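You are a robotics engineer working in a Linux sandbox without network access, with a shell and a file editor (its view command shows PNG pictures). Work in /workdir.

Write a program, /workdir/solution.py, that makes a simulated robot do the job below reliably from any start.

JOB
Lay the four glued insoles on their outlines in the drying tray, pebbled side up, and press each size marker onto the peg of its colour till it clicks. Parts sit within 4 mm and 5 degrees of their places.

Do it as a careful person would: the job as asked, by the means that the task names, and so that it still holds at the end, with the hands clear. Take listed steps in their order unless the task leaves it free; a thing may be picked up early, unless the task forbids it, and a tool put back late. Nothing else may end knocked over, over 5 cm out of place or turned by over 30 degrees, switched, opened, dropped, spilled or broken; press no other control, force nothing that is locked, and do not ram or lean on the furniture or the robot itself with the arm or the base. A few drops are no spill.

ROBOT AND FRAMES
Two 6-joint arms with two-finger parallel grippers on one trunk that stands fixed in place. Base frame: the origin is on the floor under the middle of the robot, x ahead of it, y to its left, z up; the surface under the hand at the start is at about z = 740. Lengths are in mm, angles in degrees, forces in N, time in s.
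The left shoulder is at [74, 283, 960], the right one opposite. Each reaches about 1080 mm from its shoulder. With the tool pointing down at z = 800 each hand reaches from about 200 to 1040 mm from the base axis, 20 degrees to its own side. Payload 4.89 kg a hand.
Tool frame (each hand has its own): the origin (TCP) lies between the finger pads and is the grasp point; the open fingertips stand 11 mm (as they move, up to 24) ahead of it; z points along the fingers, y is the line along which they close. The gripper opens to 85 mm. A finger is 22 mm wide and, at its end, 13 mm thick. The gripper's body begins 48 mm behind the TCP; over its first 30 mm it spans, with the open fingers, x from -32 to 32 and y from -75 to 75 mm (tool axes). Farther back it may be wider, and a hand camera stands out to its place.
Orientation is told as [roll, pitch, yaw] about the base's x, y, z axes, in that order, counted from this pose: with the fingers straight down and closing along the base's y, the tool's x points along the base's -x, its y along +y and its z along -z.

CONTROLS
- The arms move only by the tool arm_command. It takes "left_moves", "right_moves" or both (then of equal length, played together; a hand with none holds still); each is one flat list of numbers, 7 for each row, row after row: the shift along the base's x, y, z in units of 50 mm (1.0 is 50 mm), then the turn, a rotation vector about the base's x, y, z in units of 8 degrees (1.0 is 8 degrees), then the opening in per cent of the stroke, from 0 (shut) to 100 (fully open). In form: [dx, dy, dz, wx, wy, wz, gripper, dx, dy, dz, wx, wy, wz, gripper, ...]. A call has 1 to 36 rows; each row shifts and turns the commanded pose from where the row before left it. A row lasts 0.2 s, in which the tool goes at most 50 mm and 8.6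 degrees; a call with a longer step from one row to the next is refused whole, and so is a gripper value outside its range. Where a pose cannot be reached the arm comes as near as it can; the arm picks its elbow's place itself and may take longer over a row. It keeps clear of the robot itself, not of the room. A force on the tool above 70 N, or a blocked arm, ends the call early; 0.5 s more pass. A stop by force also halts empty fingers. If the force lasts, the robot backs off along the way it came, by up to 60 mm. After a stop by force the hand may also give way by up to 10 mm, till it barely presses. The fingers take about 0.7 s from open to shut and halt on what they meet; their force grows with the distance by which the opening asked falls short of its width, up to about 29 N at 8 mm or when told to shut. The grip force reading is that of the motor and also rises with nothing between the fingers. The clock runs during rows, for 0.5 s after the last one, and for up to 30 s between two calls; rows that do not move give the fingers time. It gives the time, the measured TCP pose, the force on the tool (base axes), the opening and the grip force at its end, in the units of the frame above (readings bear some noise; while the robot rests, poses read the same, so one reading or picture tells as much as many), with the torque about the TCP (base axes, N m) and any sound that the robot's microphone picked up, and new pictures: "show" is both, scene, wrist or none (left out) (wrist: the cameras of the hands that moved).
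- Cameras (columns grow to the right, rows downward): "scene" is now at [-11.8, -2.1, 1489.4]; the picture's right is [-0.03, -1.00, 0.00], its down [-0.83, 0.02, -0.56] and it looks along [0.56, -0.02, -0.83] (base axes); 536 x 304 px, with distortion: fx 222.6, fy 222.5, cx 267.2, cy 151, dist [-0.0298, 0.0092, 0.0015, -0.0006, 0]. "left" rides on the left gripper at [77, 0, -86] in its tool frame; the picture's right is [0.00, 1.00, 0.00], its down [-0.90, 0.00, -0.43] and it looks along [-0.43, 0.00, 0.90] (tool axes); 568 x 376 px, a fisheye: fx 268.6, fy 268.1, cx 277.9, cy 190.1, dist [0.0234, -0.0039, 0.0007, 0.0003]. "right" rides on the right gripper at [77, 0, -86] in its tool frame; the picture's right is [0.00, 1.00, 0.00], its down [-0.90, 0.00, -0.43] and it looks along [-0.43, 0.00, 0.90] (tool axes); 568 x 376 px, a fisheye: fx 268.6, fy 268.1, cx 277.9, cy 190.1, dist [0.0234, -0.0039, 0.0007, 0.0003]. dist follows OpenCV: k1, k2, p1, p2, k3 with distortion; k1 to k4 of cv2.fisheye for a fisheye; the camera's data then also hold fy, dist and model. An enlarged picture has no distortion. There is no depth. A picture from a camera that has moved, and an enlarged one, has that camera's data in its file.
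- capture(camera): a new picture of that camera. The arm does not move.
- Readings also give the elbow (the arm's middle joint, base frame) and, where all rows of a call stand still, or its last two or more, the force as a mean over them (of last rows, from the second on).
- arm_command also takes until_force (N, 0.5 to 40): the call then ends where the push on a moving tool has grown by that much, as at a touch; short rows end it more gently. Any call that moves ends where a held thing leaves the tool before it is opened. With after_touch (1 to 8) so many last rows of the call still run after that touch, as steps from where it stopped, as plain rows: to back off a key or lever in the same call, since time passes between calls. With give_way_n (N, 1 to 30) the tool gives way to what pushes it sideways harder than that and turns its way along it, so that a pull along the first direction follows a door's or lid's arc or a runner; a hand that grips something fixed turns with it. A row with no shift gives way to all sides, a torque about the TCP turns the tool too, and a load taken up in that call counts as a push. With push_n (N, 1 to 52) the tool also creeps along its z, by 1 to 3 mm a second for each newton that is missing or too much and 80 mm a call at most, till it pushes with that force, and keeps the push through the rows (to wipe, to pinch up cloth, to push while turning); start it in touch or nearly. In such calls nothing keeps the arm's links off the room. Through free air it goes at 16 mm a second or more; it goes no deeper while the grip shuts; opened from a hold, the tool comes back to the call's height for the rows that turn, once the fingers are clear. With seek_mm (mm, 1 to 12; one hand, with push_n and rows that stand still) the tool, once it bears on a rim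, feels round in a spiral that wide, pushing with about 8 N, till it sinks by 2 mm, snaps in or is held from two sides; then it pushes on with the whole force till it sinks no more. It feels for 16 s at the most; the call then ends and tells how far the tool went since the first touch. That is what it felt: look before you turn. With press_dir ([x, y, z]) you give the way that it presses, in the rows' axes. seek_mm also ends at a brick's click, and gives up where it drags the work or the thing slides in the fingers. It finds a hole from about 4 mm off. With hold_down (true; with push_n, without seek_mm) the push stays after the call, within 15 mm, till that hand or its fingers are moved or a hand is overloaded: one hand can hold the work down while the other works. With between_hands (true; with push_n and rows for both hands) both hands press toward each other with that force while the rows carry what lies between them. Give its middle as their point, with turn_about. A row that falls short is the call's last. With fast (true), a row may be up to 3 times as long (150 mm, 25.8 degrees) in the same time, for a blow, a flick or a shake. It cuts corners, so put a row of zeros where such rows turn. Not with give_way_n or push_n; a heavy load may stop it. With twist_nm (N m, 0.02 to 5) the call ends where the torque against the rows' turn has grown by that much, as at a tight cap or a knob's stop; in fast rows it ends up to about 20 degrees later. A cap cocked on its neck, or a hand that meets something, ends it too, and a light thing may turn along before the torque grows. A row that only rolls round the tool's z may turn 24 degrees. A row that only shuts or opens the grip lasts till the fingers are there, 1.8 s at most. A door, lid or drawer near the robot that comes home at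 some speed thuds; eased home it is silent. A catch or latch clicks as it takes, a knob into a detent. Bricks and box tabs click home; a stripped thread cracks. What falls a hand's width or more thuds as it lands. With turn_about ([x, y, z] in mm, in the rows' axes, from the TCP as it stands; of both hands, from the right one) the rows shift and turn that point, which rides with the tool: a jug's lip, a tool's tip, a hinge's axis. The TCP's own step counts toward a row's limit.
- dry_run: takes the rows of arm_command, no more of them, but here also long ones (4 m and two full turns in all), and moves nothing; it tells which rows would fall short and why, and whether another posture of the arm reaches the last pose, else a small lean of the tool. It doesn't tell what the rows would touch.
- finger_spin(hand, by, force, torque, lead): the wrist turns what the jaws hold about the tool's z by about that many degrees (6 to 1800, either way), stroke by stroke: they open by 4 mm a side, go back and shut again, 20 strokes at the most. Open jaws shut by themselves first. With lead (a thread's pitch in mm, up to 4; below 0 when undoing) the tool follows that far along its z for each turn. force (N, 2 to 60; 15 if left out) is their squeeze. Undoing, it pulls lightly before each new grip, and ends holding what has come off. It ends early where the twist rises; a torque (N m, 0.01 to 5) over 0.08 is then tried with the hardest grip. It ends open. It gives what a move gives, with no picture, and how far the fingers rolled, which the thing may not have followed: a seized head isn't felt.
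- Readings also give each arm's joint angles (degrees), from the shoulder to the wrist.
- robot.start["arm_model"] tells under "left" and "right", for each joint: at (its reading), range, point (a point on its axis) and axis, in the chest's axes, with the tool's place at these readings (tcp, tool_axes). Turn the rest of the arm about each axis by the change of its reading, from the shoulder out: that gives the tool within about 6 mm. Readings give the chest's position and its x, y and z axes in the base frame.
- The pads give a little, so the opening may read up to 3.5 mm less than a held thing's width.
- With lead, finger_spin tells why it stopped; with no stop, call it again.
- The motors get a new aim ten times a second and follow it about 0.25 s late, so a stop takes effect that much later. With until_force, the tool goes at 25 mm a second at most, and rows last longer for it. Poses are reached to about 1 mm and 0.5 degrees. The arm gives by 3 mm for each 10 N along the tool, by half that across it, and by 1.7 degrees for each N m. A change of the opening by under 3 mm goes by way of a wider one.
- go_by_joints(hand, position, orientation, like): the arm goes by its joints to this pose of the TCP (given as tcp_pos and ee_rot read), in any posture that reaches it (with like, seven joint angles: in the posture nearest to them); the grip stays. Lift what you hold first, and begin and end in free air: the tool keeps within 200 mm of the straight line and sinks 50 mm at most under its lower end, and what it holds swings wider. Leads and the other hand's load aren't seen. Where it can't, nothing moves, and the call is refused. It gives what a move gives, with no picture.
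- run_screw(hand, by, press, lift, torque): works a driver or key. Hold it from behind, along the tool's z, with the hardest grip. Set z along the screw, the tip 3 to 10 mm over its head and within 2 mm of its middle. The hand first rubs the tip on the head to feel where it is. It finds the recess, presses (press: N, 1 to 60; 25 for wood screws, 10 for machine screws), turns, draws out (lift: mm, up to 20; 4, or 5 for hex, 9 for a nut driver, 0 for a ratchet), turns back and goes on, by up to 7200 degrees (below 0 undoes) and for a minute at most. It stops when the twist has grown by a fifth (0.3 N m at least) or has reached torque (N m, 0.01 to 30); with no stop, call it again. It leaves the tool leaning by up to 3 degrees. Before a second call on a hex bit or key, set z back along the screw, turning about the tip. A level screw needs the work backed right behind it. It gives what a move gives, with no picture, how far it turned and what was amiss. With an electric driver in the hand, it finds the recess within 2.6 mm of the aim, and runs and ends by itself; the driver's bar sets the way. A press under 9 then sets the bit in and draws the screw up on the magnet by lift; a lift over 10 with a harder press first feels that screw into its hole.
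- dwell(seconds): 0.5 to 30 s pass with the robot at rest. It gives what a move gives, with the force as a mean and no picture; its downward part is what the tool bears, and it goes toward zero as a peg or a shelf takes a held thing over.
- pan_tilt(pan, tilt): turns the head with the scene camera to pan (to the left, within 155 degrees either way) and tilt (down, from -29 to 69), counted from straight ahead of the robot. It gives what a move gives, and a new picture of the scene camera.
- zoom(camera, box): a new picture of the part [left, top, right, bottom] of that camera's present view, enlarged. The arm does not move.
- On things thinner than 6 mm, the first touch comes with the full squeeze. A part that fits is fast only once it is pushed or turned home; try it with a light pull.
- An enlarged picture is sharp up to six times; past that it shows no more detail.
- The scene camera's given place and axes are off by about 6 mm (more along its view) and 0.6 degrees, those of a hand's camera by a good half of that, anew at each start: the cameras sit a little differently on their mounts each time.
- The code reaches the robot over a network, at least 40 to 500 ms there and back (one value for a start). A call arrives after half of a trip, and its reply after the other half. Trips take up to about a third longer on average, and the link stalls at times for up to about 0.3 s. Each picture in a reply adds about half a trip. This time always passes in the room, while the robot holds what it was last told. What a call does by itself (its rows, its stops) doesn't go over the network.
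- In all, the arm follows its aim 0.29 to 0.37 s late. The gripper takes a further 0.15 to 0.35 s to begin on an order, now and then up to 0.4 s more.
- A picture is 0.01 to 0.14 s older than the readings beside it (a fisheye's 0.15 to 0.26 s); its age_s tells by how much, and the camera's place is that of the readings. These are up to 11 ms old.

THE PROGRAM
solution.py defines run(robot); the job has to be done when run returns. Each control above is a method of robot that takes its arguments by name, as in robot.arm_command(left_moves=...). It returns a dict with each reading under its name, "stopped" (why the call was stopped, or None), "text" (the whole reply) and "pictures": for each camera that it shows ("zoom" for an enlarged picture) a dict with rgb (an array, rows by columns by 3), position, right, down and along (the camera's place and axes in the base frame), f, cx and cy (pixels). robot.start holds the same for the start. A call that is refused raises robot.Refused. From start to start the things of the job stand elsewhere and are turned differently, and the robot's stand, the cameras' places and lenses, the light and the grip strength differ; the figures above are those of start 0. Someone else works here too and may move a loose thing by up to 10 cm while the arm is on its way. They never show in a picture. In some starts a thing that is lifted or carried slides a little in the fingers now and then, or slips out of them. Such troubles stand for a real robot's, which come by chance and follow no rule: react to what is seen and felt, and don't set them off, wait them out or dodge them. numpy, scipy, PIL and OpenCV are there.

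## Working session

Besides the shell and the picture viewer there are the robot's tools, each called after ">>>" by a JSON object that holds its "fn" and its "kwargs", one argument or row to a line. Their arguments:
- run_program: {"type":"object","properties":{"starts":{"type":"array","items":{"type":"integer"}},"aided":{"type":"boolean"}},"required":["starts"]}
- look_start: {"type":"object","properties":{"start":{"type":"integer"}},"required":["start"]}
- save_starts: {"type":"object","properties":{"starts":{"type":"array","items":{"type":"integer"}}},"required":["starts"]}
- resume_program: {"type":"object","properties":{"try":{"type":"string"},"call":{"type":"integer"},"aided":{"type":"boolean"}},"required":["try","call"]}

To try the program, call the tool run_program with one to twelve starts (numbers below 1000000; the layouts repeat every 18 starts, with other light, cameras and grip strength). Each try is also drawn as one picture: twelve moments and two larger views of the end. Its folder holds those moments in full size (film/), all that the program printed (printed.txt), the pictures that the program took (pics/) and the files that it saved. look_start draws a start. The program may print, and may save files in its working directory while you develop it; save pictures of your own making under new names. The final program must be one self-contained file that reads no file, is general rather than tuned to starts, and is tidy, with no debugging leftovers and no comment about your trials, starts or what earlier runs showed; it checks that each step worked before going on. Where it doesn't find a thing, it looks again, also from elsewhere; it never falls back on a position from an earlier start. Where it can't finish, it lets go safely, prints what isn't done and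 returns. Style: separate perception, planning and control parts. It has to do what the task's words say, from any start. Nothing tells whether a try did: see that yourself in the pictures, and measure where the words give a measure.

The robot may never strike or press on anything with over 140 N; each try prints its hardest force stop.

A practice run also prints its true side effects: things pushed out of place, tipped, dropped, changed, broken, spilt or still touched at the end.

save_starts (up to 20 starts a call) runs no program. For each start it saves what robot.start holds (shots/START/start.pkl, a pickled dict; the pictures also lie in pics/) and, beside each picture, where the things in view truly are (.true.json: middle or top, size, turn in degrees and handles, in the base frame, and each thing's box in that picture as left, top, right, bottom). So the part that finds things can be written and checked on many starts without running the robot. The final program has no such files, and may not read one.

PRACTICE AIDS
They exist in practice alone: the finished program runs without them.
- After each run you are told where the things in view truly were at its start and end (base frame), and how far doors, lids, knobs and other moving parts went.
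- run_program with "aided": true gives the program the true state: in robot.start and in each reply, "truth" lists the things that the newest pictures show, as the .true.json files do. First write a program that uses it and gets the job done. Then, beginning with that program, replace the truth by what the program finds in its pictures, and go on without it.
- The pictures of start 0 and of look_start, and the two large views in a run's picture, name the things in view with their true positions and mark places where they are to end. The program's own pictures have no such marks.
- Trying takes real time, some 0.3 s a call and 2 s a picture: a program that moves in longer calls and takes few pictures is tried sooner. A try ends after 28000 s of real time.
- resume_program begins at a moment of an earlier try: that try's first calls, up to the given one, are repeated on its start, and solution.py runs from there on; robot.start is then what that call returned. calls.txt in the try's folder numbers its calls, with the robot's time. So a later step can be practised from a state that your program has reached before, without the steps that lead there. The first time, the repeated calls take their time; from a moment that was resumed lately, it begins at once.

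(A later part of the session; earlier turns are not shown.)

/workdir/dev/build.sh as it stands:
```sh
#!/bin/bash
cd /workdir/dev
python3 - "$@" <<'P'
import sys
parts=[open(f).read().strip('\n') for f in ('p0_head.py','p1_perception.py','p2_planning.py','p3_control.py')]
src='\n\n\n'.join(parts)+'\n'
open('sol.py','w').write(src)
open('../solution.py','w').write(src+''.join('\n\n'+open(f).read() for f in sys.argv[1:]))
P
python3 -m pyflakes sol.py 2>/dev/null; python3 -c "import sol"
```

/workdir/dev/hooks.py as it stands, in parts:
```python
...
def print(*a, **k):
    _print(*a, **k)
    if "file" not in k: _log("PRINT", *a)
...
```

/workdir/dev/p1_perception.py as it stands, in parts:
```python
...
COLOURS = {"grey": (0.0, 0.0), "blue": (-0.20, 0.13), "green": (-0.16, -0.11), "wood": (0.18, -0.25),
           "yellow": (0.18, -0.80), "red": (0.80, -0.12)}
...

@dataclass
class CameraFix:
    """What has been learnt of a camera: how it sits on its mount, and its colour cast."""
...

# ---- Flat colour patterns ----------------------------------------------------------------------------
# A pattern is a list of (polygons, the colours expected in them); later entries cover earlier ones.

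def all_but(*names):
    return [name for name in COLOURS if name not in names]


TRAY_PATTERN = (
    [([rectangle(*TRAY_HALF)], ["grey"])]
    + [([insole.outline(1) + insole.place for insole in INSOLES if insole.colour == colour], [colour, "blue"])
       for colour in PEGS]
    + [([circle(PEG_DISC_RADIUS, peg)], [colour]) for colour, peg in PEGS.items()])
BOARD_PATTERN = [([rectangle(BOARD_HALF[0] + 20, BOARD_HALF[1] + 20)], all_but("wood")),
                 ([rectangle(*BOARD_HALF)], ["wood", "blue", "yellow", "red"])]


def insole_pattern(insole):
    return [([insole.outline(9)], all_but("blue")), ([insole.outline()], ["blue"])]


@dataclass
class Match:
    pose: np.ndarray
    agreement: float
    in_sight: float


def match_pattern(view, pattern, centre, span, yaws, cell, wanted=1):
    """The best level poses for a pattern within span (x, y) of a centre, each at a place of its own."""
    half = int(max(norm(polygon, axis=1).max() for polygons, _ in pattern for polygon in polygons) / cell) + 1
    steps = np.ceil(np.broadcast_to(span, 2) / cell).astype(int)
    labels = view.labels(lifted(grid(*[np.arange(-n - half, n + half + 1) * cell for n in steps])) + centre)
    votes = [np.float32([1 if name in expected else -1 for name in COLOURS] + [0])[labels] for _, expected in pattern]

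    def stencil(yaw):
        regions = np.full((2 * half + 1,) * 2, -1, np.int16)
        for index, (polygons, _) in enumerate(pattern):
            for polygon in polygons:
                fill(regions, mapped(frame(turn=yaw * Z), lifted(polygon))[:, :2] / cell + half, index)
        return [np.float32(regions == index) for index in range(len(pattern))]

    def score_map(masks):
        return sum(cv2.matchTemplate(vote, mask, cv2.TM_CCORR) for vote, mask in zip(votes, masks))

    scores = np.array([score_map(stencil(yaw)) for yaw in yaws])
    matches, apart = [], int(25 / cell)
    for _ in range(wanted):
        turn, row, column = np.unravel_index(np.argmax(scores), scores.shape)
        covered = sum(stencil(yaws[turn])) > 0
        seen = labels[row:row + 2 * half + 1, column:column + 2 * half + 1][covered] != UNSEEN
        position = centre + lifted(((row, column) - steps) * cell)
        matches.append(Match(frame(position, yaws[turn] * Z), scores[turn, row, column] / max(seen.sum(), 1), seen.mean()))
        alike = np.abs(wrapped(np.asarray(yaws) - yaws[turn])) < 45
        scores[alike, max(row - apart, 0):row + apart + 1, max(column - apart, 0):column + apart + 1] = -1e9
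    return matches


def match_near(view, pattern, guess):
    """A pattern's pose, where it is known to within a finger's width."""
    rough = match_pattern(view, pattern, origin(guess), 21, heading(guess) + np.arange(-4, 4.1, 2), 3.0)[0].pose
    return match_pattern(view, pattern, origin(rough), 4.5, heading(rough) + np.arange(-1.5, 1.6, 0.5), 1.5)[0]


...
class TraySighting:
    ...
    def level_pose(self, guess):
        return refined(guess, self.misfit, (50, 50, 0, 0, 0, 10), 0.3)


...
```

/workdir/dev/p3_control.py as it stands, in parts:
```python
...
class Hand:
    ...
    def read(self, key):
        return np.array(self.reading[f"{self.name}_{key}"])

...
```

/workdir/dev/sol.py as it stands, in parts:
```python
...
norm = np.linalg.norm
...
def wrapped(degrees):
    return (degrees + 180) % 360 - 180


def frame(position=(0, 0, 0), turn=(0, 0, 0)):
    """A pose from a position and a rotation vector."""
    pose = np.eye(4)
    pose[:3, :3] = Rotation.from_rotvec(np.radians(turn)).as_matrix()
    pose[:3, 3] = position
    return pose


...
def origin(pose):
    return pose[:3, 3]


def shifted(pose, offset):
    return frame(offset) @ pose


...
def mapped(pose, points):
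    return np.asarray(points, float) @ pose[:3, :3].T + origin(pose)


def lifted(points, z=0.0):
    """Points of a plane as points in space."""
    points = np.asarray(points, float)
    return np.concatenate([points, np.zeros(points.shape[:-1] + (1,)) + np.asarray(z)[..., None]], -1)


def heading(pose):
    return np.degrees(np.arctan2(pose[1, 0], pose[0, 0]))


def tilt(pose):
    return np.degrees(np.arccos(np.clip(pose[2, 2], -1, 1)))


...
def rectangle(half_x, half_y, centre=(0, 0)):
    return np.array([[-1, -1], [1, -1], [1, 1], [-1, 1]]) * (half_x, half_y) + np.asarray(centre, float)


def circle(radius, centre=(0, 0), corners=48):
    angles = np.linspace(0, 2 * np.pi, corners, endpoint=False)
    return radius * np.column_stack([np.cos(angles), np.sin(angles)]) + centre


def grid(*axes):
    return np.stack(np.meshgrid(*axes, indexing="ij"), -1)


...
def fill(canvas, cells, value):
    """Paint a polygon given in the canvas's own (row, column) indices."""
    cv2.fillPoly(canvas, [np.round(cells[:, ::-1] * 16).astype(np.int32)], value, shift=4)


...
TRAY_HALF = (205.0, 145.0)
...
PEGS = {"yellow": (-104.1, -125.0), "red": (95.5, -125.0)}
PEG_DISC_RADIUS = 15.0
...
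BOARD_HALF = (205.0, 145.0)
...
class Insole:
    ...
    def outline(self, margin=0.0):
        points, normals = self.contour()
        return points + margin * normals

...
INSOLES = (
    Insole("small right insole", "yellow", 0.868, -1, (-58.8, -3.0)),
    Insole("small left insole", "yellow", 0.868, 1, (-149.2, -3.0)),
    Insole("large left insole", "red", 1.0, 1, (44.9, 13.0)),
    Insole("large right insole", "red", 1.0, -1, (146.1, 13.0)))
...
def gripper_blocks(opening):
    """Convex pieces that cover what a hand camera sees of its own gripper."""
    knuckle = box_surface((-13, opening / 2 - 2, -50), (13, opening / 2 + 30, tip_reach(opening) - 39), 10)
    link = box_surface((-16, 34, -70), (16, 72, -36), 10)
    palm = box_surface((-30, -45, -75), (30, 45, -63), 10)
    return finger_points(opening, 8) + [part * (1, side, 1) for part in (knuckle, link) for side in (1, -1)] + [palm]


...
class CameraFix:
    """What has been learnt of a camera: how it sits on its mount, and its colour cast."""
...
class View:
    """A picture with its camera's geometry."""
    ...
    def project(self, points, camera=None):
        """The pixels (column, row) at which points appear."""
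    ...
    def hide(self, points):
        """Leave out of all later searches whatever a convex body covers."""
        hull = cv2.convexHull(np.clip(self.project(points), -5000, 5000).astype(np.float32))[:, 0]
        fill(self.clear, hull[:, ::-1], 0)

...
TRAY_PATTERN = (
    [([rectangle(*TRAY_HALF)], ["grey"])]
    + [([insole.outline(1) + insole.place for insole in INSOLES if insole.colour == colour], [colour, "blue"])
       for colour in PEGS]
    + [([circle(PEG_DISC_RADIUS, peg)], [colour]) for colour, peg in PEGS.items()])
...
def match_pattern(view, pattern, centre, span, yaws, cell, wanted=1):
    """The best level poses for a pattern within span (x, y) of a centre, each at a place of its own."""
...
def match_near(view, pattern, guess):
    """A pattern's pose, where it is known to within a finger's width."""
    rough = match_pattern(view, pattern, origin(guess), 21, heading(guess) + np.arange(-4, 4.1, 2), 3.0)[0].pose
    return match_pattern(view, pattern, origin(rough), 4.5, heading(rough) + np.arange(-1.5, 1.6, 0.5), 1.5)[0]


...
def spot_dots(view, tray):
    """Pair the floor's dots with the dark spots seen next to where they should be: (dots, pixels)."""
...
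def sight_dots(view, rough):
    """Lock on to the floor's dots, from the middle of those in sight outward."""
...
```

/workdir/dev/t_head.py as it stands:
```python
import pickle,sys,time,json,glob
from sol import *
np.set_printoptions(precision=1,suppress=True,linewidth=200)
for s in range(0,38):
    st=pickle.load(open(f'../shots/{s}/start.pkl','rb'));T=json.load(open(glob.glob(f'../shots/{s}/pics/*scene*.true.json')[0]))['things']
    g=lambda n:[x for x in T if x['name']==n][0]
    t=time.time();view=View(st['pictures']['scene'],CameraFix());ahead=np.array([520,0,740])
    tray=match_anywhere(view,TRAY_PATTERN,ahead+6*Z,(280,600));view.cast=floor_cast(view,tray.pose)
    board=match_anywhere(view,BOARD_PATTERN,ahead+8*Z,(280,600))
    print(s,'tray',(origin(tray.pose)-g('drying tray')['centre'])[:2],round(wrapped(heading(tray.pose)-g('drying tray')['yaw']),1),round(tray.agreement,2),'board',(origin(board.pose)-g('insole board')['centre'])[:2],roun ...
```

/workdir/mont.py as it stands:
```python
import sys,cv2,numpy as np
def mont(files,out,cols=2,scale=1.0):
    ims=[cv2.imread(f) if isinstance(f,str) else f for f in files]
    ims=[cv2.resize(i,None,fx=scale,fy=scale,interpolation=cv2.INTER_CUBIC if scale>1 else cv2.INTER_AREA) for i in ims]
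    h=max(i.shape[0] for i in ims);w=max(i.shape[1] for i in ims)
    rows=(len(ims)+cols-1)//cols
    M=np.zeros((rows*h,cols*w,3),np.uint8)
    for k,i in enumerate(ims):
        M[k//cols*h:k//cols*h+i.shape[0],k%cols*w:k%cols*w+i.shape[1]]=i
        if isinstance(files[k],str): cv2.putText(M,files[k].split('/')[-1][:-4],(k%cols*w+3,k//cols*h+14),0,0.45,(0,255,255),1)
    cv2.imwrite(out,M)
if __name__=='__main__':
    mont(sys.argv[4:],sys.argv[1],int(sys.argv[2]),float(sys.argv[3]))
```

View /workdir/runs/008_start0/film.png

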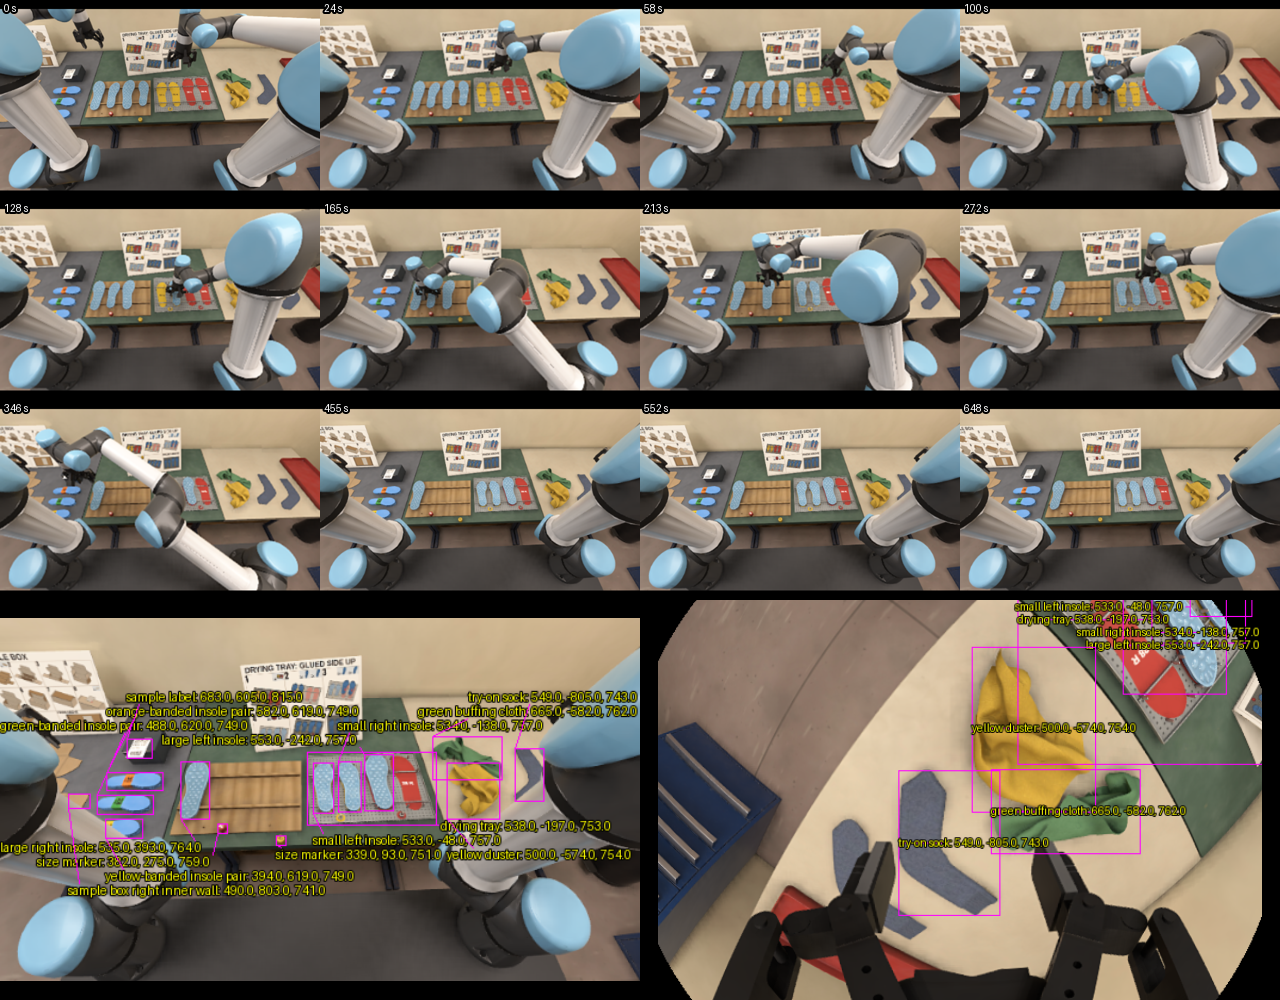

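```bash
cd /workdir; tail -n +176 runs/008_start0/log.txt | grep -v "   fit" | cut -c1-190 | head -70; cat > dev/lv.py <<'E'
import pickle,sys,time,glob
sys.path[:0]=['/workdir/dev','/workdir']
from sol import *
from mont import mont
np.set_printoptions(precision=2,suppress=True,linewidth=200)
def pr(T): return "None" if T is None else "(%.1f %.1f %.1f | %.1f t%.1f)" % (*origin(T), heading(T), tilt(T))
def load(run):
    V={}
    for d in pickle.load(open(glob.glob(f'/workdir/runs/{run}*/views.pkl')[0],'rb')):
        pic=dict(d['pic'],rgb=cv2.imdecode(d['pic']['rgb'],1));v=View(pic,CameraFix(d['mount'],d['cast']))
        if pic.get('model')=='fisheye':
            for b in gripper_blocks(d['opening']): v.hide(mapped(d['tool'],b))
        v.d=d;V[d['n']]=v
    return V
def bgr(v): return np.ascontiguousarray(np.uint8(v.rgb)[...,::-1])
def draw(im,v,pts,c=(255,0,255)):
    for q in v.project(pts).reshape(-1,2):
        if np.abs(q).max()<3000: cv2.circle(im,tuple(int(x) for x in np.round(q)),0,c,-1)
    return im
def truth(v,name,z=None):
    t=[x for x in v.d['truth'] or [] if x['name']==name]
    return t and frame((*t[0]['centre'][:2],z or t[0]['centre'][2]),t[0]['yaw']*Z)
if __name__=='__main__':
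    V=load(sys.argv[1]);mont([bgr(V[int(n)]) for n in sys.argv[2:]],'/workdir/pics/a.png',min(3,len(sys.argv)-2))
E
cd dev; python3 - <<'E'
from lv import *
V=load('008_start0');tray=frame((538.5,-197.3,746),-89.1*Z)
v=V[142];m=match_near(v,TRAY_PATTERN,tray);print(pr(m.pose),m.agreement,m.in_sight)
d,p=spot_dots(v,tray);print(len(d));print(sight_dots(v,tray), sight_dots(v,m.pose))
for n in (42,46,76,80,111,113):
    t=time.time();m=match_near(V[n],TRAY_PATTERN,tray);t1=time.time();s=sight_dots(V[n],m.pose);print(n,pr(m.pose),m.agreement,m.in_sight,t1-t,time.time()-t1)
im=bgr(v)
for q in p: cv2.circle(im,tuple(np.int32(q)),2,(255,0,255),1)
mont([im,bgr(V[111])],'../pics/a.png',2,1.5)
E
```

```text
[144|333]   move right (497.6 384.6 821.1 | y-1.9 l-0.3,-8.0) err [-0.7  0.  -0.9] [0.1 0.1 0.1]
[145|338]   feel (497.6 384.6 773.1 | y-1.9 l-0.3,-8.0) stopped at [-0.3  0.6  3.5] F [-0.5 -0.7  0.7] T [-1. -1.  1.]
[146|340]   grip 66.6 66.7 0.0
[147|343]   move right (497.3 385.2 840.0 | y-1.8 l-0.2,-8.0) err [-0.6 -0.1  0.9] [0. 0. 0.]
[148|346]   move right (496.7 385.1 940.0 | y-1.8 l-0.2,-8.0) err [-0.4 -1.8  0.1] [ 0.1 -0.   0. ]
[150|358]   move right (430.1 -630.0 1050.2 | y-47.9 l-0.0,-0.0) err [-0.5 -0.1 -0.8] [ 0.1 -0.1  0.3]
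[151|359] furniture ['(545.5 -184.5 746.0 | -89.5 t0.0)', '(509.5 246.0 748.0 | 90.5 t0.0)'] [ 2.9 -5.9]
[152|359]  find large right insole ('(521.0 399.9 768.4 | -87.7 t2.0)', np.float64(0.94))
[152|359] search 152 {'large right insole': '(521.0 399.9 768.4 | -87.7 t2.0)', 'yellow marker': '(337.5 104.0 755.0 | 0.0 t0.0)', 'red marker': '(377.5 286.0 755.0 | 0.0 t0.0)'}
[155|374]   move right (499.8 340.5 882.3 | y2.3 l6.9,-4.0) err [-0.8  0.   0.6] [-0.2  0.1  0.1]
[156|374]  board 156 (515.5 234.0 748.0 | 90.0 t0.0)
[158|377]   move right (499.3 406.6 871.0 | y1.3 l14.1,-7.5) err [ 0.7 -1.2 -1. ] [ 0.2  0.1 -0.1]
[159|377]  lying large right insole (530.7 390.1 760.0 | -88.5 t0.0) 0.99 true[530.0, 390.0, 764.0] y-89.0 t0 z[760.0, 769.0]
[159|377]  seated False (-720.8 -22.7 7.0 | 1.0 t0.0)
[160|377] PLAN large right insole right (497.4 384.6 776.1 | y-1.5 l-0.2,-8.0) -> (526.3 -335.4 769.1 | y-2.5 l-0.3,-8.0) w58.6 o74.6 True
[161|381]   grip 74.6 74.4 0.0
[162|383]   move right (497.4 384.6 840.0 | y-1.5 l-0.2,-8.0) err [-0.5  0.6  0.3] [-0.  -0.3  0. ]
[163|386]   move right (497.4 384.6 795.4 | y-1.5 l-0.2,-8.0) err [-0.4 -0.3 -0.3] [0.  0.2 0. ]
[165|388]   move right (496.9 384.8 795.4 | y-1.4 l-0.2,-8.0) err [-0.  -0.6 -0.2] [ 0.   0.2 -0.1]
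[166|390]   move right (496.9 384.8 795.4 | y-1.4 l-0.2,-8.0) err [-0.   0.4  0.7] [-0.  -0.3 -0.1]
[167|392]   move right (496.9 384.8 795.4 | y-1.4 l-0.2,-8.0) err [0.1 0.6 0.2] [ 0.   0.2 -0.1]
[168|395]   feel (496.9 384.8 776.1 | y-1.4 l-0.2,-8.0) free at [ 0.1 -0.6  1. ] F [ 0.2 -0.3  0.4] T [-1.  2.  0.]
[169|398]   grip 0 58.2 28.8
[170|401]   move right (496.9 384.3 817.0 | y-1.6 l-0.1,-7.9) err [-0.4  0.2 -2. ] [-0.1  0.1 -0. ]
[172|413]   move right (526.4 -335.3 817.1 | y-2.6 l-0.4,-7.8) err [ 0.6  0.9 -0.2] [-0.1 -0.1  0.3]
[173|413]  tray 173 None
[173|413] PRINT large right insole: the tray is not where it was
[175|428]   move right (496.9 384.8 821.1 | y-1.4 l-0.2,-8.0) err [-1.3  0.2  0.3] [ 0.   0.2 -0. ]
[176|434]   feel (496.9 384.8 773.1 | y-1.4 l-0.2,-8.0) stopped at [2.1 0.9 4.2] F [-0.3 -0.5  1.4] T [  3. -11.  -4.]
[177|435]   grip 66.6 66.3 0.2
[178|439]   move right (498.9 385.8 840.0 | y-1.3 l-0.6,-7.9) err [-0.6 -0.3 -0.6] [0. 0. 0.]
[179|442]   move right (498.3 385.5 940.0 | y-1.3 l-0.6,-7.9) err [-1.6 -2.5  0.3] [ 0.4 -0.2  0.1]
[181|453]   move right (430.1 -630.0 1050.2 | y-47.9 l-0.0,-0.0) err [ 0.1  0.4 -0.5] [ 0.2  0.2 -0.3]
[182|455] furniture ['(545.5 -184.5 746.0 | -89.5 t0.0)', '(509.5 246.0 748.0 | 90.5 t0.0)'] [ 2.9 -6. ]
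[183|455]  find large right insole ('(522.8 400.8 768.9 | -87.5 t1.8)', np.float64(0.94))
[183|455] search 183 {'large right insole': '(522.8 400.8 768.9 | -87.5 t1.8)', 'yellow marker': '(337.5 104.0 755.0 | 0.0 t0.0)', 'red marker': '(377.5 286.0 755.0 | 0.0 t0.0)'}
[186|470]   move right (501.8 341.3 882.7 | y2.5 l6.9,-4.0) err [1.  0.3 0.1] [-0.4  0.3  0. ]
[187|470]  board 187 (517.0 234.0 748.0 | 89.0 t0.0)
[189|474]   move right (501.5 407.5 871.0 | y1.5 l14.1,-7.5) err [-1.  -0.  -0.1] [ 0.3 -0.2  0.2]
[190|474]  lying large right insole (533.0 391.1 760.0 | -88.4 t0.0) 0.97 true[533.0, 391.0, 764.0] y-88.0 t0 z[760.0, 769.0]
[190|474]  seated False (-721.8 -20.5 7.0 | 1.1 t0.0)
[191|474] PLAN large right insole right (499.7 385.6 776.1 | y-1.4 l-0.2,-8.0) -> (526.3 -335.4 769.1 | y-2.5 l-0.3,-8.0) w58.6 o74.6 True
[192|478]   grip 74.6 74.6 0.1
[193|480]   move right (499.7 385.6 840.0 | y-1.4 l-0.2,-8.0) err [ 0.4 -0.1  0.8] [ 0.1 -0.   0.1]
[194|483]   move right (499.7 385.6 795.4 | y-1.4 l-0.2,-8.0) err [-0.3  0.  -0.4] [-0.1  0.1 -0.4]
[196|486]   move right (499.5 386.0 795.4 | y-1.3 l-0.2,-8.0) err [-0.1 -0.4 -0.2] [-0.1  0.1 -0.1]
[197|488]   feel (499.5 386.0 776.1 | y-1.3 l-0.2,-8.0) free at [ 0.3 -0.6  0.3] F [-0.7  0.5  0.3] T [-1.  0.  5.]
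[198|491]   grip 0 58.6 28.6
[199|494]   move right (499.8 385.3 816.3 | y-1.3 l-0.2,-8.0) err [ 0.   0.5 -0.8] [0.  0.1 0. ]
[201|507]   move right (526.6 -335.3 816.4 | y-2.5 l-0.5,-7.9) err [ 1.2 -0.5 -1. ] [ 0.1 -0.1 -0. ]
[202|507]  tray 202 None
[202|507] PRINT large right insole: the tray is not where it was
[203|511]   move right (527.8 -335.8 821.1 | y-2.6 l-0.4,-8.0) err [0.2 0.3 0.3] [0. 0. 0.]
[205|524]   move right (499.5 386.0 821.1 | y-1.3 l-0.2,-8.0) err [-1.   0.4  0.4] [-0.  -0.3 -0.1]
[206|529]   feel (499.5 386.0 773.1 | y-1.3 l-0.2,-8.0) stopped at [1.1 1.1 3.6] F [0.2 0.3 0.4] T [-2.  4.  0.]
[207|531]   grip 66.6 66.3 0.1
[208|535]   move right (501.0 387.2 840.0 | y-1.4 l-0.2,-8.3) err [ 0.  -0.4 -1. ] [0. 0. 0.]
[209|537] PRINT large right insole: the right hand did not arrive
[210|539]   move right (500.4 386.3 940.0 | y-1.4 l-0.1,-8.3) err [-1.5 -3.  -0.5] [ 0.1 -0.1  0. ]
[212|550]   move right (430.1 -630.0 1050.2 | y-47.9 l-0.0,-0.0) err [ 0.7 -1.1  0.9] [ 0.1  0.1 -0.1]
[213|552] furniture ['(547.0 -184.5 746.0 | -89.5 t0.0)', '(509.5 246.0 748.0 | 90.5 t0.0)'] [ 2.9 -6. ]
[214|552]  find large right insole ('(523.5 401.2 770.4 | -87.5 t1.7)', np.float64(0.97))
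[214|552] search 214 {'large right insole': '(523.5 401.2 770.4 | -87.5 t1.7)', 'yellow marker': '(337.5 104.0 755.0 | 0.0 t0.0)', 'red marker': '(377.5 286.0 755.0 | 0.0 t0.0)'}
[217|566]   move right (502.4 341.8 884.2 | y2.5 l6.9,-4.0) err [-0.3 -0.3  0.5] [-0.3  0.2 -0. ]
[218|566]  board 218 (515.5 234.0 748.0 | 90.0 t0.0)
[220|570]   move right (503.2 409.3 871.1 | y1.4 l14.1,-7.5) err [ 0.5 -0.8 -1. ] [-0.  -0.2  0.2]
[221|570]  lying large right insole (534.6 392.7 760.0 | -88.4 t0.0) 0.96 true[534.0, 393.0, 764.0] y-88.0 t0 z[760.0, 769.0]
[221|570]  seated False (-723.4 -20.4 7.0 | 1.1 t0.0)
[222|570] PLAN large right insole right (501.2 387.1 776.1 | y-1.4 l-0.2,-8.0) -> (527.8 -335.4 769.1 | y-2.5 l-0.3,-8.0) w58.6 o74.6 True
[223|574]   grip 74.6 74.5 0.0
(546.0 -185.3 746.0 | -89.6 t0.0) 0.5390054569210668 0.7305172930079353
110
TraySighting(view=<sol.View object at 0x7f3ae6c19850>, dots=array([[-192.,  120.,    0.],
       [-192.,  132.,    0.],
       [-180.,  132.,    0.],
       [-168.,  132.,    0.],
       [-156.,  132.,    0.],
       [-144.,  120.,    0.],
       [-144.,  132.,    0.],
       [-132.,  108.,    0.],
       [-132.,  132.,    0.],
       [-120.,  -36.,    0.],
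       [-120.,  -24.,    0.],
       [-120.,  -12.,    0.],
       [-120.,   96.,    0.],
       [-120.,  132.,    0.],
       [-108.,  -48.,    0.],
       [-108.,  -36.,    0.],
       [-108.,  -24.,    0.],
       [-108.,  -12.,    0.],
       [-108.,    0.,    0.],
       [-108.,   12.,    0.],
       [-108.,  120.,    0.],
       [-108.,  132.,    0.],
       [ -96.,  132.,    0.],
       [ -72.,  120.,    0.],
       [ -48.,  120.,    0.],
       [ -36., -108.,    0.],
       [ -36.,   96.,    0.],
       [ -36.,  108.,    0.],
       [ -36.,  120.,    0.],
       [ -24., -120.,    0.],
       [ -24., -108.,    0.],
       [ -24.,  -96.,    0.],
       [ -24.,  -60.,    0.],
       [ -24.,  -48.,    0.],
       [ -24.,  -36.,    0.],
       [ -24.,   72.,    0.],
       [ -24.,   84.,    0.],
       [ -24.,   96.,    0.],
       [ -24.,  108.,    0.],
       [ -12., -132.,    0.],
       [ -12., -120.,    0.],
       [ -12., -108.,    0.],
       [ -12.,  -96.,    0.],
       [ -12.,  -60.,    0.],
       [ -12.,  -48.,    0.],
       [ -12.,  -36.,    0.],
       [ -12.,  -24.,    0.],
       [ -12.,  -12.,    0.],
       [ -12.,    0.,    0.],
       [ -12.,   12.,    0.],
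       [ -12.,   24.,    0.],
       [ -12.,   36.,    0.],
       [ -12.,   84.,    0.],
       [ -12.,   96.,    0.],
       [   0., -132.,    0.],
       [   0., -120.,    0.],
       [   0., -108.,    0.],
       [   0.,  -60.,    0.],
       [  12., -132.,    0.],
       [  12., -120.,    0.],
       [  12., -108.,    0.],
       [  24., -132.,    0.],
       [  24., -120.,    0.],
       [  24., -108.,    0.],
       [  36., -132.,    0.],
       [  36., -120.,    0.],
       [  48., -132.,    0.],
       [  48., -120.,    0.],
       [  60., -132.,    0.],
       [  60., -120.,    0.],
       [  72., -132.,    0.],
       [  72., -120.,    0.],
       [  72., -108.,    0.],
       [  84., -108.,    0.],
       [  84.,  -96.,    0.],
       [  84.,  -60.,    0.],
       [  84.,  -48.,    0.],
       [  84.,  -36.,    0.],
       [  84.,  -24.,    0.],
       [  84.,  -12.,    0.],
       [  84.,    0.,    0.],
       [  84.,   12.,    0.],
       [  96.,  -96.,    0.],
       [  96.,  -60.,    0.],
       [  96.,    0.,    0.],
       [ 108., -108.,    0.],
       [ 108.,  -96.,    0.],
       [ 120., -120.,    0.],
       [ 120., -108.,    0.],
       [ 132., -120.,    0.],
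       [ 144., -120.,    0.],
       [ 156., -120.,    0.],
       [ 168., -120.,    0.],
       [ 168., -108.,    0.],
       [ 180., -120.,    0.],
       [ 180., -108.,    0.],
       [ 192., -132.,    0.],
       [ 192., -120.,    0.],
       [ 192., -108.,    0.],
       [ 192.,  -96.,    0.]]), pixels=array([[539.92, 263.16],
       [535.65, 269.18],
       [530.64, 270.53],
       [525.46, 272.24],
       [520.06, 273.78],
       [518.7 , 269.19],
       [514.44, 275.28],
       [516.94, 264.58],
       [508.3 , 277.18],
       [565.75, 160.73],
       [561.41, 171.55],
       [556.96, 181.94],
       [515.42, 259.14],
       [502.41, 278.56],
       [564.45, 149.08],
       [559.82, 160.58],
       [555.31, 171.61],
       [550.76, 182.36],
       [546.32, 192.45],
       [541.94, 202.2 ],
       [500.24, 274.  ],
       [495.92, 280.33],
       [489.28, 281.94],
       [479.17, 279.14],
       [463.74, 282.37],
       [537.76,  71.96],
       [463.74, 270.35],
       [459.58, 277.36],
       [455.46, 284.14],
       [530.76,  53.14],
       [528.16,  69.29],
       [525.25,  85.19],
       [514.18, 131.08],
       [509.88, 145.4 ],
       [505.37, 159.21],
       [463.99, 256.12],
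       [459.27, 264.26],
       [454.94, 271.88],
       [450.84, 279.05],
       [522.25,  33.03],
       [520.25,  49.8 ],
       [517.8 ,  66.41],
       [514.88,  82.89],
       [503.89, 130.11],
       [499.67, 144.89],
       [495.3 , 159.02],
       [490.78, 172.51],
       [486.09, 185.45],
       [481.49, 197.45],
       [476.77, 209.04],
       [472.08, 219.87],
       [467.18, 230.34],
       [450.24, 265.75],
       [445.8 , 273.51],
       [510.9 ,  29.06],
       [509.04,  46.45],
       [506.65,  63.6 ],
       [493.8 , 129.36],
       [498.6 ,  25.14],
       [496.86,  42.86],
       [494.6 ,  60.69],
       [485.11,  21.13],
       [483.53,  39.44],
       [481.23,  58.23],
       [470.51,  17.18],
       [469.1 ,  36.05],
       [454.72,  13.35],
       [453.5 ,  32.7 ],
       [437.63,   9.63],
       [436.73,  29.67],
       [419.52,   6.2 ],
       [418.62,  26.79],
       [417.48,  47.06],
       [398.6 ,  45.2 ],
       [397.38,  65.83],
       [391.47, 124.45],
       [388.94, 142.39],
       [386.44, 159.21],
       [383.76, 175.08],
       [381.05, 190.03],
       [378.45, 203.84],
       [375.69, 216.78],
       [377.53,  64.5 ],
       [373.09, 124.31],
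       [362.84, 204.75],
       [357.28,  42.38],
       [356.92,  63.67],
       [335.41,  19.71],
       [335.62,  41.46],
       [312.53,  19.31],
       [289.26,  19.74],
       [265.92,  20.99],
       [242.76,  22.88],
       [244.53,  44.73],
       [220.3 ,  25.49],
       [222.32,  47.1 ],
       [196.15,   7.32],
       [198.48,  28.71],
       [201.08,  49.94],
       [203.83,  70.93]])) TraySighting(view=<sol.View object at 0x7f3ae6c19850>, dots=array([[-192.,  108.,    0.],
       [-180.,  108.,    0.],
       [-180.,  120.,    0.],
       [-168.,  120.,    0.],
       [-156.,  120.,    0.],
       [-144.,  120.,    0.],
       [-132.,  108.,    0.],
       [-132.,  120.,    0.],
       [-120.,   96.,    0.],
       [-120.,  120.,    0.],
       [-108.,  -48.,    0.],
       [-108.,  -36.,    0.],
       [-108.,  -24.,    0.],
       [-108.,   84.,    0.],
       [-108.,  120.,    0.],
       [ -96.,  -60.,    0.],
       [ -96.,  -48.,    0.],
       [ -96.,  -36.,    0.],
       [ -96.,  -24.,    0.],
       [ -96.,  -12.,    0.],
       [ -96.,    0.,    0.],
       [ -96.,  108.,    0.],
       [ -96.,  120.,    0.],
       [ -84.,  120.,    0.],
       [ -60.,  108.,    0.],
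       [ -36.,  108.,    0.],
       [ -24., -120.,    0.],
       [ -24.,   84.,    0.],
       [ -24.,   96.,    0.],
       [ -24.,  108.,    0.],
       [ -12., -132.,    0.],
       [ -12., -120.,    0.],
       [ -12., -108.,    0.],
       [ -12.,  -96.,    0.],
       [ -12.,  -60.,    0.],
       [ -12.,  -48.,    0.],
       [ -12.,   60.,    0.],
       [ -12.,   72.,    0.],
       [ -12.,   84.,    0.],
       [ -12.,   96.,    0.],
       [   0., -132.,    0.],
       [   0., -120.,    0.],
       [   0., -108.,    0.],
       [   0.,  -96.,    0.],
       [   0.,  -60.,    0.],
       [   0.,  -48.,    0.],
       [   0.,  -36.,    0.],
       [   0.,  -24.,    0.],
       [   0.,  -12.,    0.],
       [   0.,    0.,    0.],
       [   0.,   12.,    0.],
       [   0.,   24.,    0.],
       [   0.,   84.,    0.],
       [  12., -132.,    0.],
       [  12., -120.,    0.],
       [  24., -132.,    0.],
       [  24., -120.,    0.],
       [  36., -132.,    0.],
       [  36., -120.,    0.],
       [  48., -132.,    0.],
       [  48., -120.,    0.],
       [  60., -132.,    0.],
       [  72., -132.,    0.],
       [  96.,  -96.,    0.],
       [  96.,  -60.,    0.],
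       [  96.,  -48.,    0.],
       [  96.,  -36.,    0.],
       [  96.,  -24.,    0.],
       [  96.,  -12.,    0.],
       [  96.,    0.,    0.],
       [ 108., -108.,    0.],
       [ 108.,  -96.,    0.],
       [ 108.,  -12.,    0.],
       [ 120., -120.,    0.],
       [ 120., -108.,    0.],
       [ 132., -132.,    0.],
       [ 132., -120.,    0.],
       [ 144., -132.,    0.],
       [ 144., -120.,    0.],
       [ 156., -132.,    0.],
       [ 168., -132.,    0.],
       [ 180., -132.,    0.],
       [ 180., -120.,    0.],
       [ 192., -132.,    0.],
       [ 192., -120.,    0.],
       [ 192., -108.,    0.]]), pixels=array([[544.72, 261.54],
       [539.91, 263.16],
       [535.64, 269.17],
       [530.64, 270.52],
       [525.46, 272.24],
       [520.06, 273.78],
       [518.69, 269.19],
       [514.45, 275.28],
       [516.94, 264.58],
       [508.29, 277.18],
       [565.75, 160.74],
       [561.41, 171.55],
       [556.97, 181.94],
       [515.43, 259.13],
       [502.4 , 278.57],
       [564.45, 149.08],
       [559.82, 160.58],
       [555.31, 171.61],
       [550.75, 182.36],
       [546.31, 192.46],
       [541.94, 202.21],
       [500.24, 274.01],
       [495.93, 280.32],
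       [489.28, 281.95],
       [479.17, 279.14],
       [463.74, 282.37],
       [537.76,  71.96],
       [463.73, 270.36],
       [459.59, 277.36],
       [455.45, 284.13],
       [530.76,  53.15],
       [528.15,  69.28],
       [525.25,  85.19],
       [521.89, 101.3 ],
       [509.88, 145.4 ],
       [505.38, 159.2 ],
       [464.  , 256.12],
       [459.27, 264.26],
       [454.93, 271.87],
       [450.84, 279.04],
       [520.24,  49.8 ],
       [517.79,  66.41],
       [514.88,  82.88],
       [511.53,  99.28],
       [499.67, 144.89],
       [495.3 , 159.03],
       [490.77, 172.51],
       [486.1 , 185.44],
       [481.49, 197.45],
       [476.77, 209.04],
       [472.08, 219.87],
       [467.18, 230.34],
       [445.8 , 273.51],
       [509.03,  46.44],
       [506.65,  63.6 ],
       [496.85,  42.87],
       [494.59,  60.7 ],
       [483.52,  39.45],
       [481.23,  58.23],
       [469.11,  36.05],
       [466.97,  55.61],
       [453.49,  32.71],
       [436.71,  29.67],
       [395.58,  86.53],
       [388.93, 142.39],
       [386.44, 159.21],
       [383.76, 175.08],
       [381.06, 190.05],
       [378.44, 203.83],
       [375.69, 216.78],
       [377.54,  64.51],
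       [376.26,  85.43],
       [362.83, 204.76],
       [357.28,  42.39],
       [356.91,  63.67],
       [335.41,  19.71],
       [335.61,  41.48],
       [312.53,  19.31],
       [313.25,  41.47],
       [289.26,  19.74],
       [265.94,  21.  ],
       [242.75,  22.87],
       [244.54,  44.73],
       [220.28,  25.49],
       [222.33,  47.1 ],
       [224.78,  68.57]]))
42 (538.5 -195.8 746.0 | -89.1 t0.0) 0.7076738233296767 0.7182305931790043 0.3926231861114502 0.4382493495941162
46 (538.5 -197.3 746.0 | -89.1 t0.0) 0.8135912879479223 0.6167035605747946 0.4865391254425049 0.38353586196899414
76 (538.5 -197.3 746.0 | -89.1 t0.0) 0.6802235330642658 0.725096612013657 0.36484432220458984 0.2929863929748535
80 (538.5 -197.3 746.0 | -89.1 t0.0) 0.7639007698887939 0.59210970622444 0.5727453231811523 0.4399440288543701
111 (538.5 -195.8 746.0 | -88.6 t0.0) 0.6309749084564155 0.7649978379801095 0.46741724014282227 0.2829422950744629
113 (538.5 -195.8 746.0 | -88.6 t0.0) 0.6534487175837627 0.6604312759677389 0.3795278072357178 0.47240328788757324
```

View /workdir/pics/a.png

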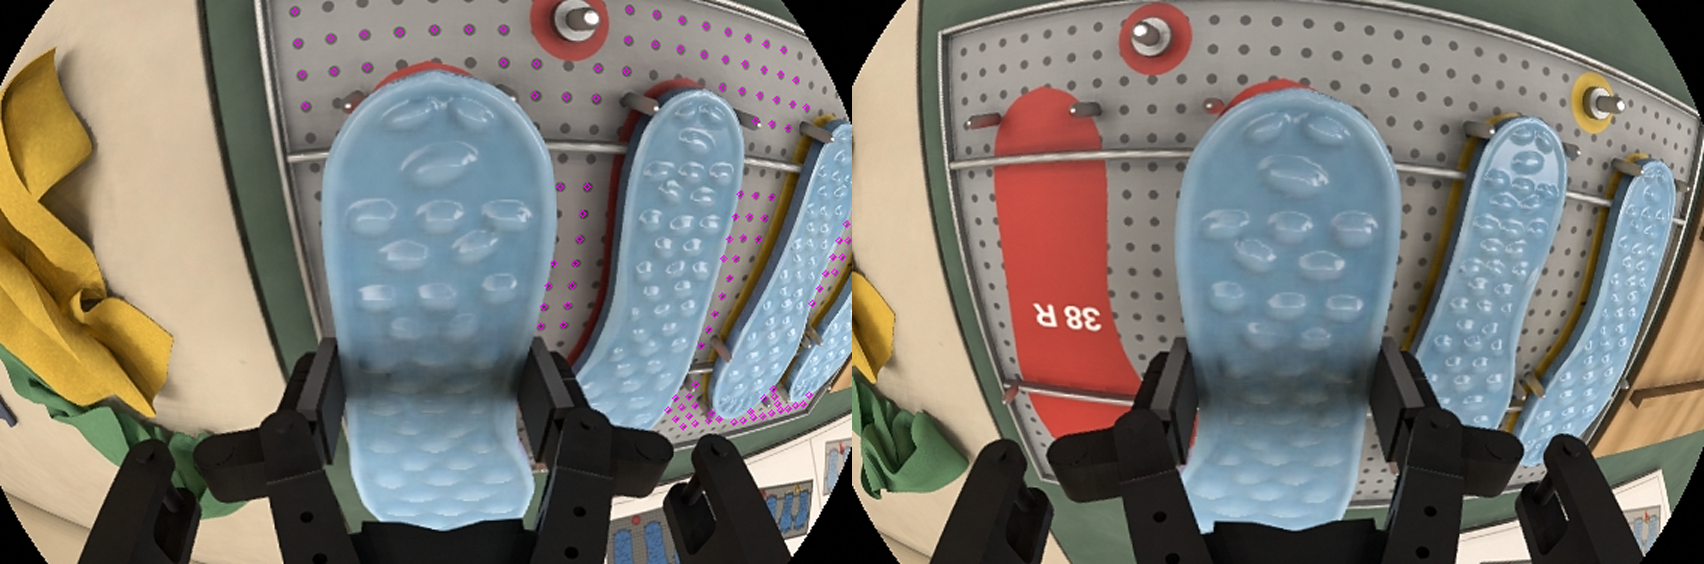

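```bash
cd /workdir/dev; python3 - <<'E'
s=open('p1_perception.py').read()
a=s.index('# ---- Flat colour patterns');b=s.index('@dataclass\nclass Match')
s=s[:a]+'''# ---- Flat colour patterns ----------------------------------------------------------------------------

@dataclass
class Pattern:
    """Regions as (polygons, the colours expected in them), later ones on top, and colours that may hide them."""
    regions: list
    covers: tuple = ()

    def radius(self):
        return max(norm(polygon, axis=1).max() for polygons, _ in self.regions for polygon in polygons)

    def votes(self, labels):
        return [np.float32([(name not in self.covers) * (1 if name in expected else -1) for name in COLOURS] + [0])[labels]
                for _, expected in self.regions]

    def masks(self, yaw, cell, half):
        canvas = np.full((2 * half + 1,) * 2, -1, np.int16)
        for index, (polygons, _) in enumerate(self.regions):
            for polygon in polygons:
                fill(canvas, mapped(frame(turn=yaw * Z), lifted(polygon))[:, :2] / cell + half, index)
        return [np.float32(canvas == index) for index in range(len(self.regions))]


def all_but(*names):
    return [name for name in COLOURS if name not in names]


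TRAY_PATTERN = Pattern(
    [([rectangle(TRAY_HALF[0] + 16, TRAY_HALF[1] + 16)], all_but("grey")), ([rectangle(*TRAY_HALF)], ["grey"])]
    + [([circle(PEG_DISC_RADIUS, peg)] + [each.outline(1) + each.place for each in INSOLES if each.colour == colour],
        [colour]) for colour, peg in PEGS.items()], covers=("blue",))
BOARD_PATTERN = Pattern([([rectangle(BOARD_HALF[0] + 20, BOARD_HALF[1] + 20)], all_but("wood")),
                         ([rectangle(*BOARD_HALF)], ["wood"])], covers=("blue",))


def insole_pattern(insole):
    return Pattern([([insole.outline(9)], all_but("blue")), ([insole.outline()], ["blue"])])


'''+s[b:]
a=s.index('    half = int(max(norm(polygon');b=s.index('def match_near')
s=s[:a]+'''    half = int(pattern.radius() / cell) + 1
    steps = np.ceil(np.broadcast_to(span, 2) / cell).astype(int)
    labels = view.labels(lifted(grid(*[np.arange(-n - half, n + half + 1) * cell for n in steps])) + centre)
    votes = pattern.votes(labels)
    scores = np.array([sum(cv2.matchTemplate(vote, mask, cv2.TM_CCORR)
                           for vote, mask in zip(votes, pattern.masks(yaw, cell, half))) for yaw in yaws])
    matches, apart = [], int(25 / cell)
    for _ in range(wanted):
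        turn, row, column = np.unravel_index(np.argmax(scores), scores.shape)
        covered = sum(pattern.masks(yaws[turn], cell, half)) > 0
        seen = votes[0][row:row + 2 * half + 1, column:column + 2 * half + 1][covered] != 0
        pose = frame(centre + lifted(((row, column) - steps) * cell), yaws[turn] * Z)
        matches.append(Match(pose, scores[turn, row, column] / max(seen.sum(), 1), seen.mean()))
        alike = np.abs(wrapped(np.asarray(yaws) - yaws[turn])) < 45
        scores[alike, max(row - apart, 0):row + apart + 1, max(column - apart, 0):column + apart + 1] = -1e9
    return matches


'''+s[b:]
open('p1_perception.py','w').write(s)
E
./build.sh; python3 - <<'E'
from lv import *
V=load('008_start0');tray=frame((538.5,-197.3,746),-89.1*Z);board=frame((515,235,748),90*Z)
for n,v in V.items():
    if v.picture.get('model')!='fisheye' or n<26: continue
    if v.d['tool'][1,3]<20:
        m=match_near(v,TRAY_PATTERN,shifted(tray,(7,-9,0)));s=sight_dots(v,m.pose);print(n,'tray',origin(m.pose)-origin(tray),round(heading(m.pose),1),round(m.agreement,2),round(m.in_sight,2),s and (len(s.dots),origin(s.level_pose(m.pose))-origin(tray)))
    else:
        m=match_near(v,BOARD_PATTERN,shifted(board,(7,-9,0)));print(n,'board',origin(m.pose)-origin(board),heading(m.pose),round(m.agreement,2),round(m.in_sight,2))
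E
sed -i 's/range(0,38)/list(range(0,38,3))+[31,37]/' t_head.py; python3 t_head.py
```

```text
26 board [-0.5 -1.5  0. ] 90.49999999999999 0.82 0.47
29 board [1.  1.5 0. ] 89.99999999999999 0.85 0.44
34 board [-0.5  1.5  0. ] 89.99999999999999 0.78 0.24
42 tray [-0.5  1.5  0. ] -89.1 0.77 0.56 (142, array([0.06, 0.85, 0.  ]))
46 tray [-0.5  0.   0. ] -89.1 0.76 0.49 (128, array([ 0.16, -0.05,  0.  ]))
55 tray [-0.5  0.   0. ] -89.1 0.79 0.77 (206, array([0.  , 0.01, 0.  ]))
58 tray [-0.5  0.   0. ] -89.1 0.8 0.79 (207, array([ 0.04, -0.04,  0.  ]))
61 board [1.  1.5 0. ] 89.99999999999999 0.9 0.57
64 board [-0.5  0.   0. ] 90.49999999999999 0.91 0.52
69 board [ 1.  -1.5  0. ] 89.99999999999999 0.91 0.39
76 tray [-0.5  0.   0. ] -89.1 0.77 0.47 (127, array([ 0.21, -0.2 ,  0.  ]))
80 tray [1. 0. 0.] -88.6 0.76 0.38 (101, array([ 0.31, -0.19,  0.  ]))
89 tray [1. 0. 0.] -89.6 0.79 0.72 (206, array([ 0.17, -0.09,  0.  ]))
92 tray [1. 0. 0.] -89.1 0.78 0.66 (173, array([ 0.26, -0.36,  0.  ]))
95 board [1.  1.5 0. ] 89.99999999999999 0.94 0.63
98 board [1.  1.5 0. ] 89.99999999999999 0.93 0.63
103 board [1.  1.5 0. ] 89.99999999999999 0.92 0.4
111 tray [-0.5  0.   0. ] -88.6 0.72 0.4 (128, array([0.03, 0.25, 0.  ]))
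113 tray [-0.5  0.   0. ] -88.6 0.7 0.34 (108, array([ 0.05, -0.01,  0.  ]))
119 tray [1. 0. 0.] -89.1 0.73 0.56 (185, array([-0.11,  0.18,  0.  ]))
122 tray [1. 0. 0.] -89.1 0.78 0.57 (200, array([ 0.19, -0.11,  0.  ]))
125 board [-0.5  0.   0. ] 90.49999999999999 0.96 0.72
128 board [2.5 0.  0. ] 88.99999999999999 0.94 0.48
133 board [-0.5 -1.5  0. ] 89.99999999999999 0.94 0.47
142 tray [2.5 0.  0. ] -89.1 0.67 0.26 (100, array([-0.21,  0.3 ,  0.  ]))
156 board [ 1.  -1.5  0. ] 89.99999999999999 0.95 0.72
159 board [4. 0. 0.] 88.99999999999999 0.94 0.47
164 board [-2.  -1.5  0. ] 89.99999999999999 0.94 0.46
173 tray [7. 0. 0.] -89.1 0.67 0.26 None
187 board [1. 0. 0.] 88.99999999999999 0.95 0.71
190 board [4. 0. 0.] 88.99999999999999 0.94 0.47
195 board [-0.5 -1.5  0. ] 89.99999999999999 0.94 0.46
202 tray [7. 0. 0.] -89.1 0.67 0.26 None
218 board [ 1.  -1.5  0. ] 89.99999999999999 0.95 0.71
221 board [4. 0. 0.] 88.99999999999999 0.94 0.47
226 board [-0.5 -1.5  0. ] 89.99999999999999 0.95 0.46
235 tray [7. 0. 0.] -89.1 0.67 0.26 None
0 tray [ 3.  15.5] 1.5 0.73 board [-4. 14.] 0.0 0.69 [ 3. -7.] 1.9
3 tray [ -3.  -10.5] 0.0 0.73 board [ -8.  -11.5] 0.0 0.74 [  5. -12.] 1.8
6 tray [-12.    3.5] 0.5 0.72 board [-22.5  -3.5] 1.0 0.69 [ 4. -5.] 1.6
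9 tray [20. -2.] 0.0 0.57 board [14.5  0.5] -0.5 0.67 [ 10. -17.] 1.9
12 tray [-12.   9.] -1.0 0.71 board [-12.   1.] -0.5 0.73 [  4. -14.] 1.9
15 tray [-4.5  6.5] 0.5 0.63 board [-9.  2.] -0.5 0.7 [-2. -7.] 1.5
18 tray [-1.5  2. ] -0.5 0.76 board [-4.  -2.5] -0.5 0.63 [-0. -6.] 1.6
21 tray [-16.5   0. ] 0.0 0.67 board [-17.    0.5] 0.0 0.68 [ 7. -9.] 1.7
24 tray [ 0. -1.] 0.0 0.74 board [-6. -8.] 0.5 0.66 [-2. -1.] 1.8
27 tray [-7.5 -0.5] 0.0 0.67 board [-11.   -2.5] -0.5 0.65 [  6. -13.] 1.6
30 tray [7.5 0.5] -0.5 0.62 board [-1.5  4. ] 0.0 0.63 [ 6. -9.] 1.9
33 tray [12.  -2.5] 0.5 0.58 board [1.5 0.5] -0.5 0.66 [ 5. -9.] 1.6
36 tray [-4.5  0.5] -1.0 0.69 board [-8.5  2. ] -0.5 0.66 [  5. -11.] 1.7
31 tray [ -9.  -19.5] -1.0 0.65 board [-10.5 -21.5] -1.0 0.64 [-7.  1.] 1.8
37 tray [ 22.5 -10. ] -0.5 0.69 board [13.5 -7.5] -0.5 0.65 [-7. -3.] 1.7
```

```bash
cd /workdir/dev; python3 - <<'E'
from lv import *
V=load('008_start0');tray=frame((538.5,-197.3,746),-89.1*Z)
for n in (42,80,113,142,173,202,119):
    v=V[n];t=time.time()
    print(n);print(np.array([[match_pattern(v,TRAY_PATTERN,origin(tray@frame((12*i,12*j,0))),0,[heading(tray)],2.0)[0].agreement for j in (-2,-1,0,1,2)] for i in (-2,-1,0,1,2)]),time.time()-t)
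E
```

```text
42
[[-0.03  0.05  0.16  0.04 -0.02]
 [ 0.29  0.39  0.52  0.38  0.28]
 [ 0.45  0.57  0.75  0.58  0.46]
 [ 0.13  0.22  0.34  0.21  0.1 ]
 [-0.11 -0.04  0.06 -0.05 -0.12]] 1.4602279663085938
80
[[-0.1  -0.05  0.08  0.06  0.  ]
 [ 0.19  0.27  0.42  0.38  0.28]
 [ 0.46  0.56  0.75  0.63  0.47]
 [ 0.25  0.31  0.42  0.35  0.21]
 [-0.03  0.02  0.13  0.09 -0.03]] 1.567922592163086
113
[[ 0.02  0.06  0.13  0.06 -0.02]
 [ 0.26  0.35  0.44  0.35  0.22]
 [ 0.41  0.54  0.7   0.57  0.4 ]
 [ 0.15  0.26  0.36  0.3   0.17]
 [-0.17 -0.1  -0.01 -0.05 -0.12]] 1.6918282508850098
142
[[-0.01  0.13  0.28  0.35  0.21]
 [ 0.21  0.34  0.47  0.49  0.3 ]
 [ 0.37  0.52  0.68  0.62  0.4 ]
 [ 0.02  0.17  0.26  0.28  0.11]
 [-0.37 -0.26 -0.15 -0.12 -0.22]] 1.6061272621154785
173
[[-0.09  0.05  0.2   0.28  0.17]
 [ 0.16  0.3   0.43  0.47  0.33]
 [ 0.33  0.49  0.66  0.63  0.42]
 [-0.05  0.08  0.2   0.23  0.08]
 [-0.43 -0.31 -0.19 -0.14 -0.22]] 2.2397074699401855
202
[[-0.1   0.05  0.21  0.29  0.18]
 [ 0.16  0.3   0.44  0.48  0.33]
 [ 0.34  0.5   0.67  0.63  0.42]
 [-0.05  0.08  0.2   0.24  0.09]
 [-0.42 -0.31 -0.2  -0.14 -0.21]] 2.0930445194244385
119
[[-0.02  0.06  0.21  0.13  0.  ]
 [ 0.27  0.36  0.52  0.43  0.25]
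 [ 0.42  0.53  0.74  0.58  0.38]
 [ 0.09  0.18  0.33  0.25  0.1 ]
 [-0.27 -0.2  -0.05 -0.11 -0.2 ]] 1.7651050090789795
```

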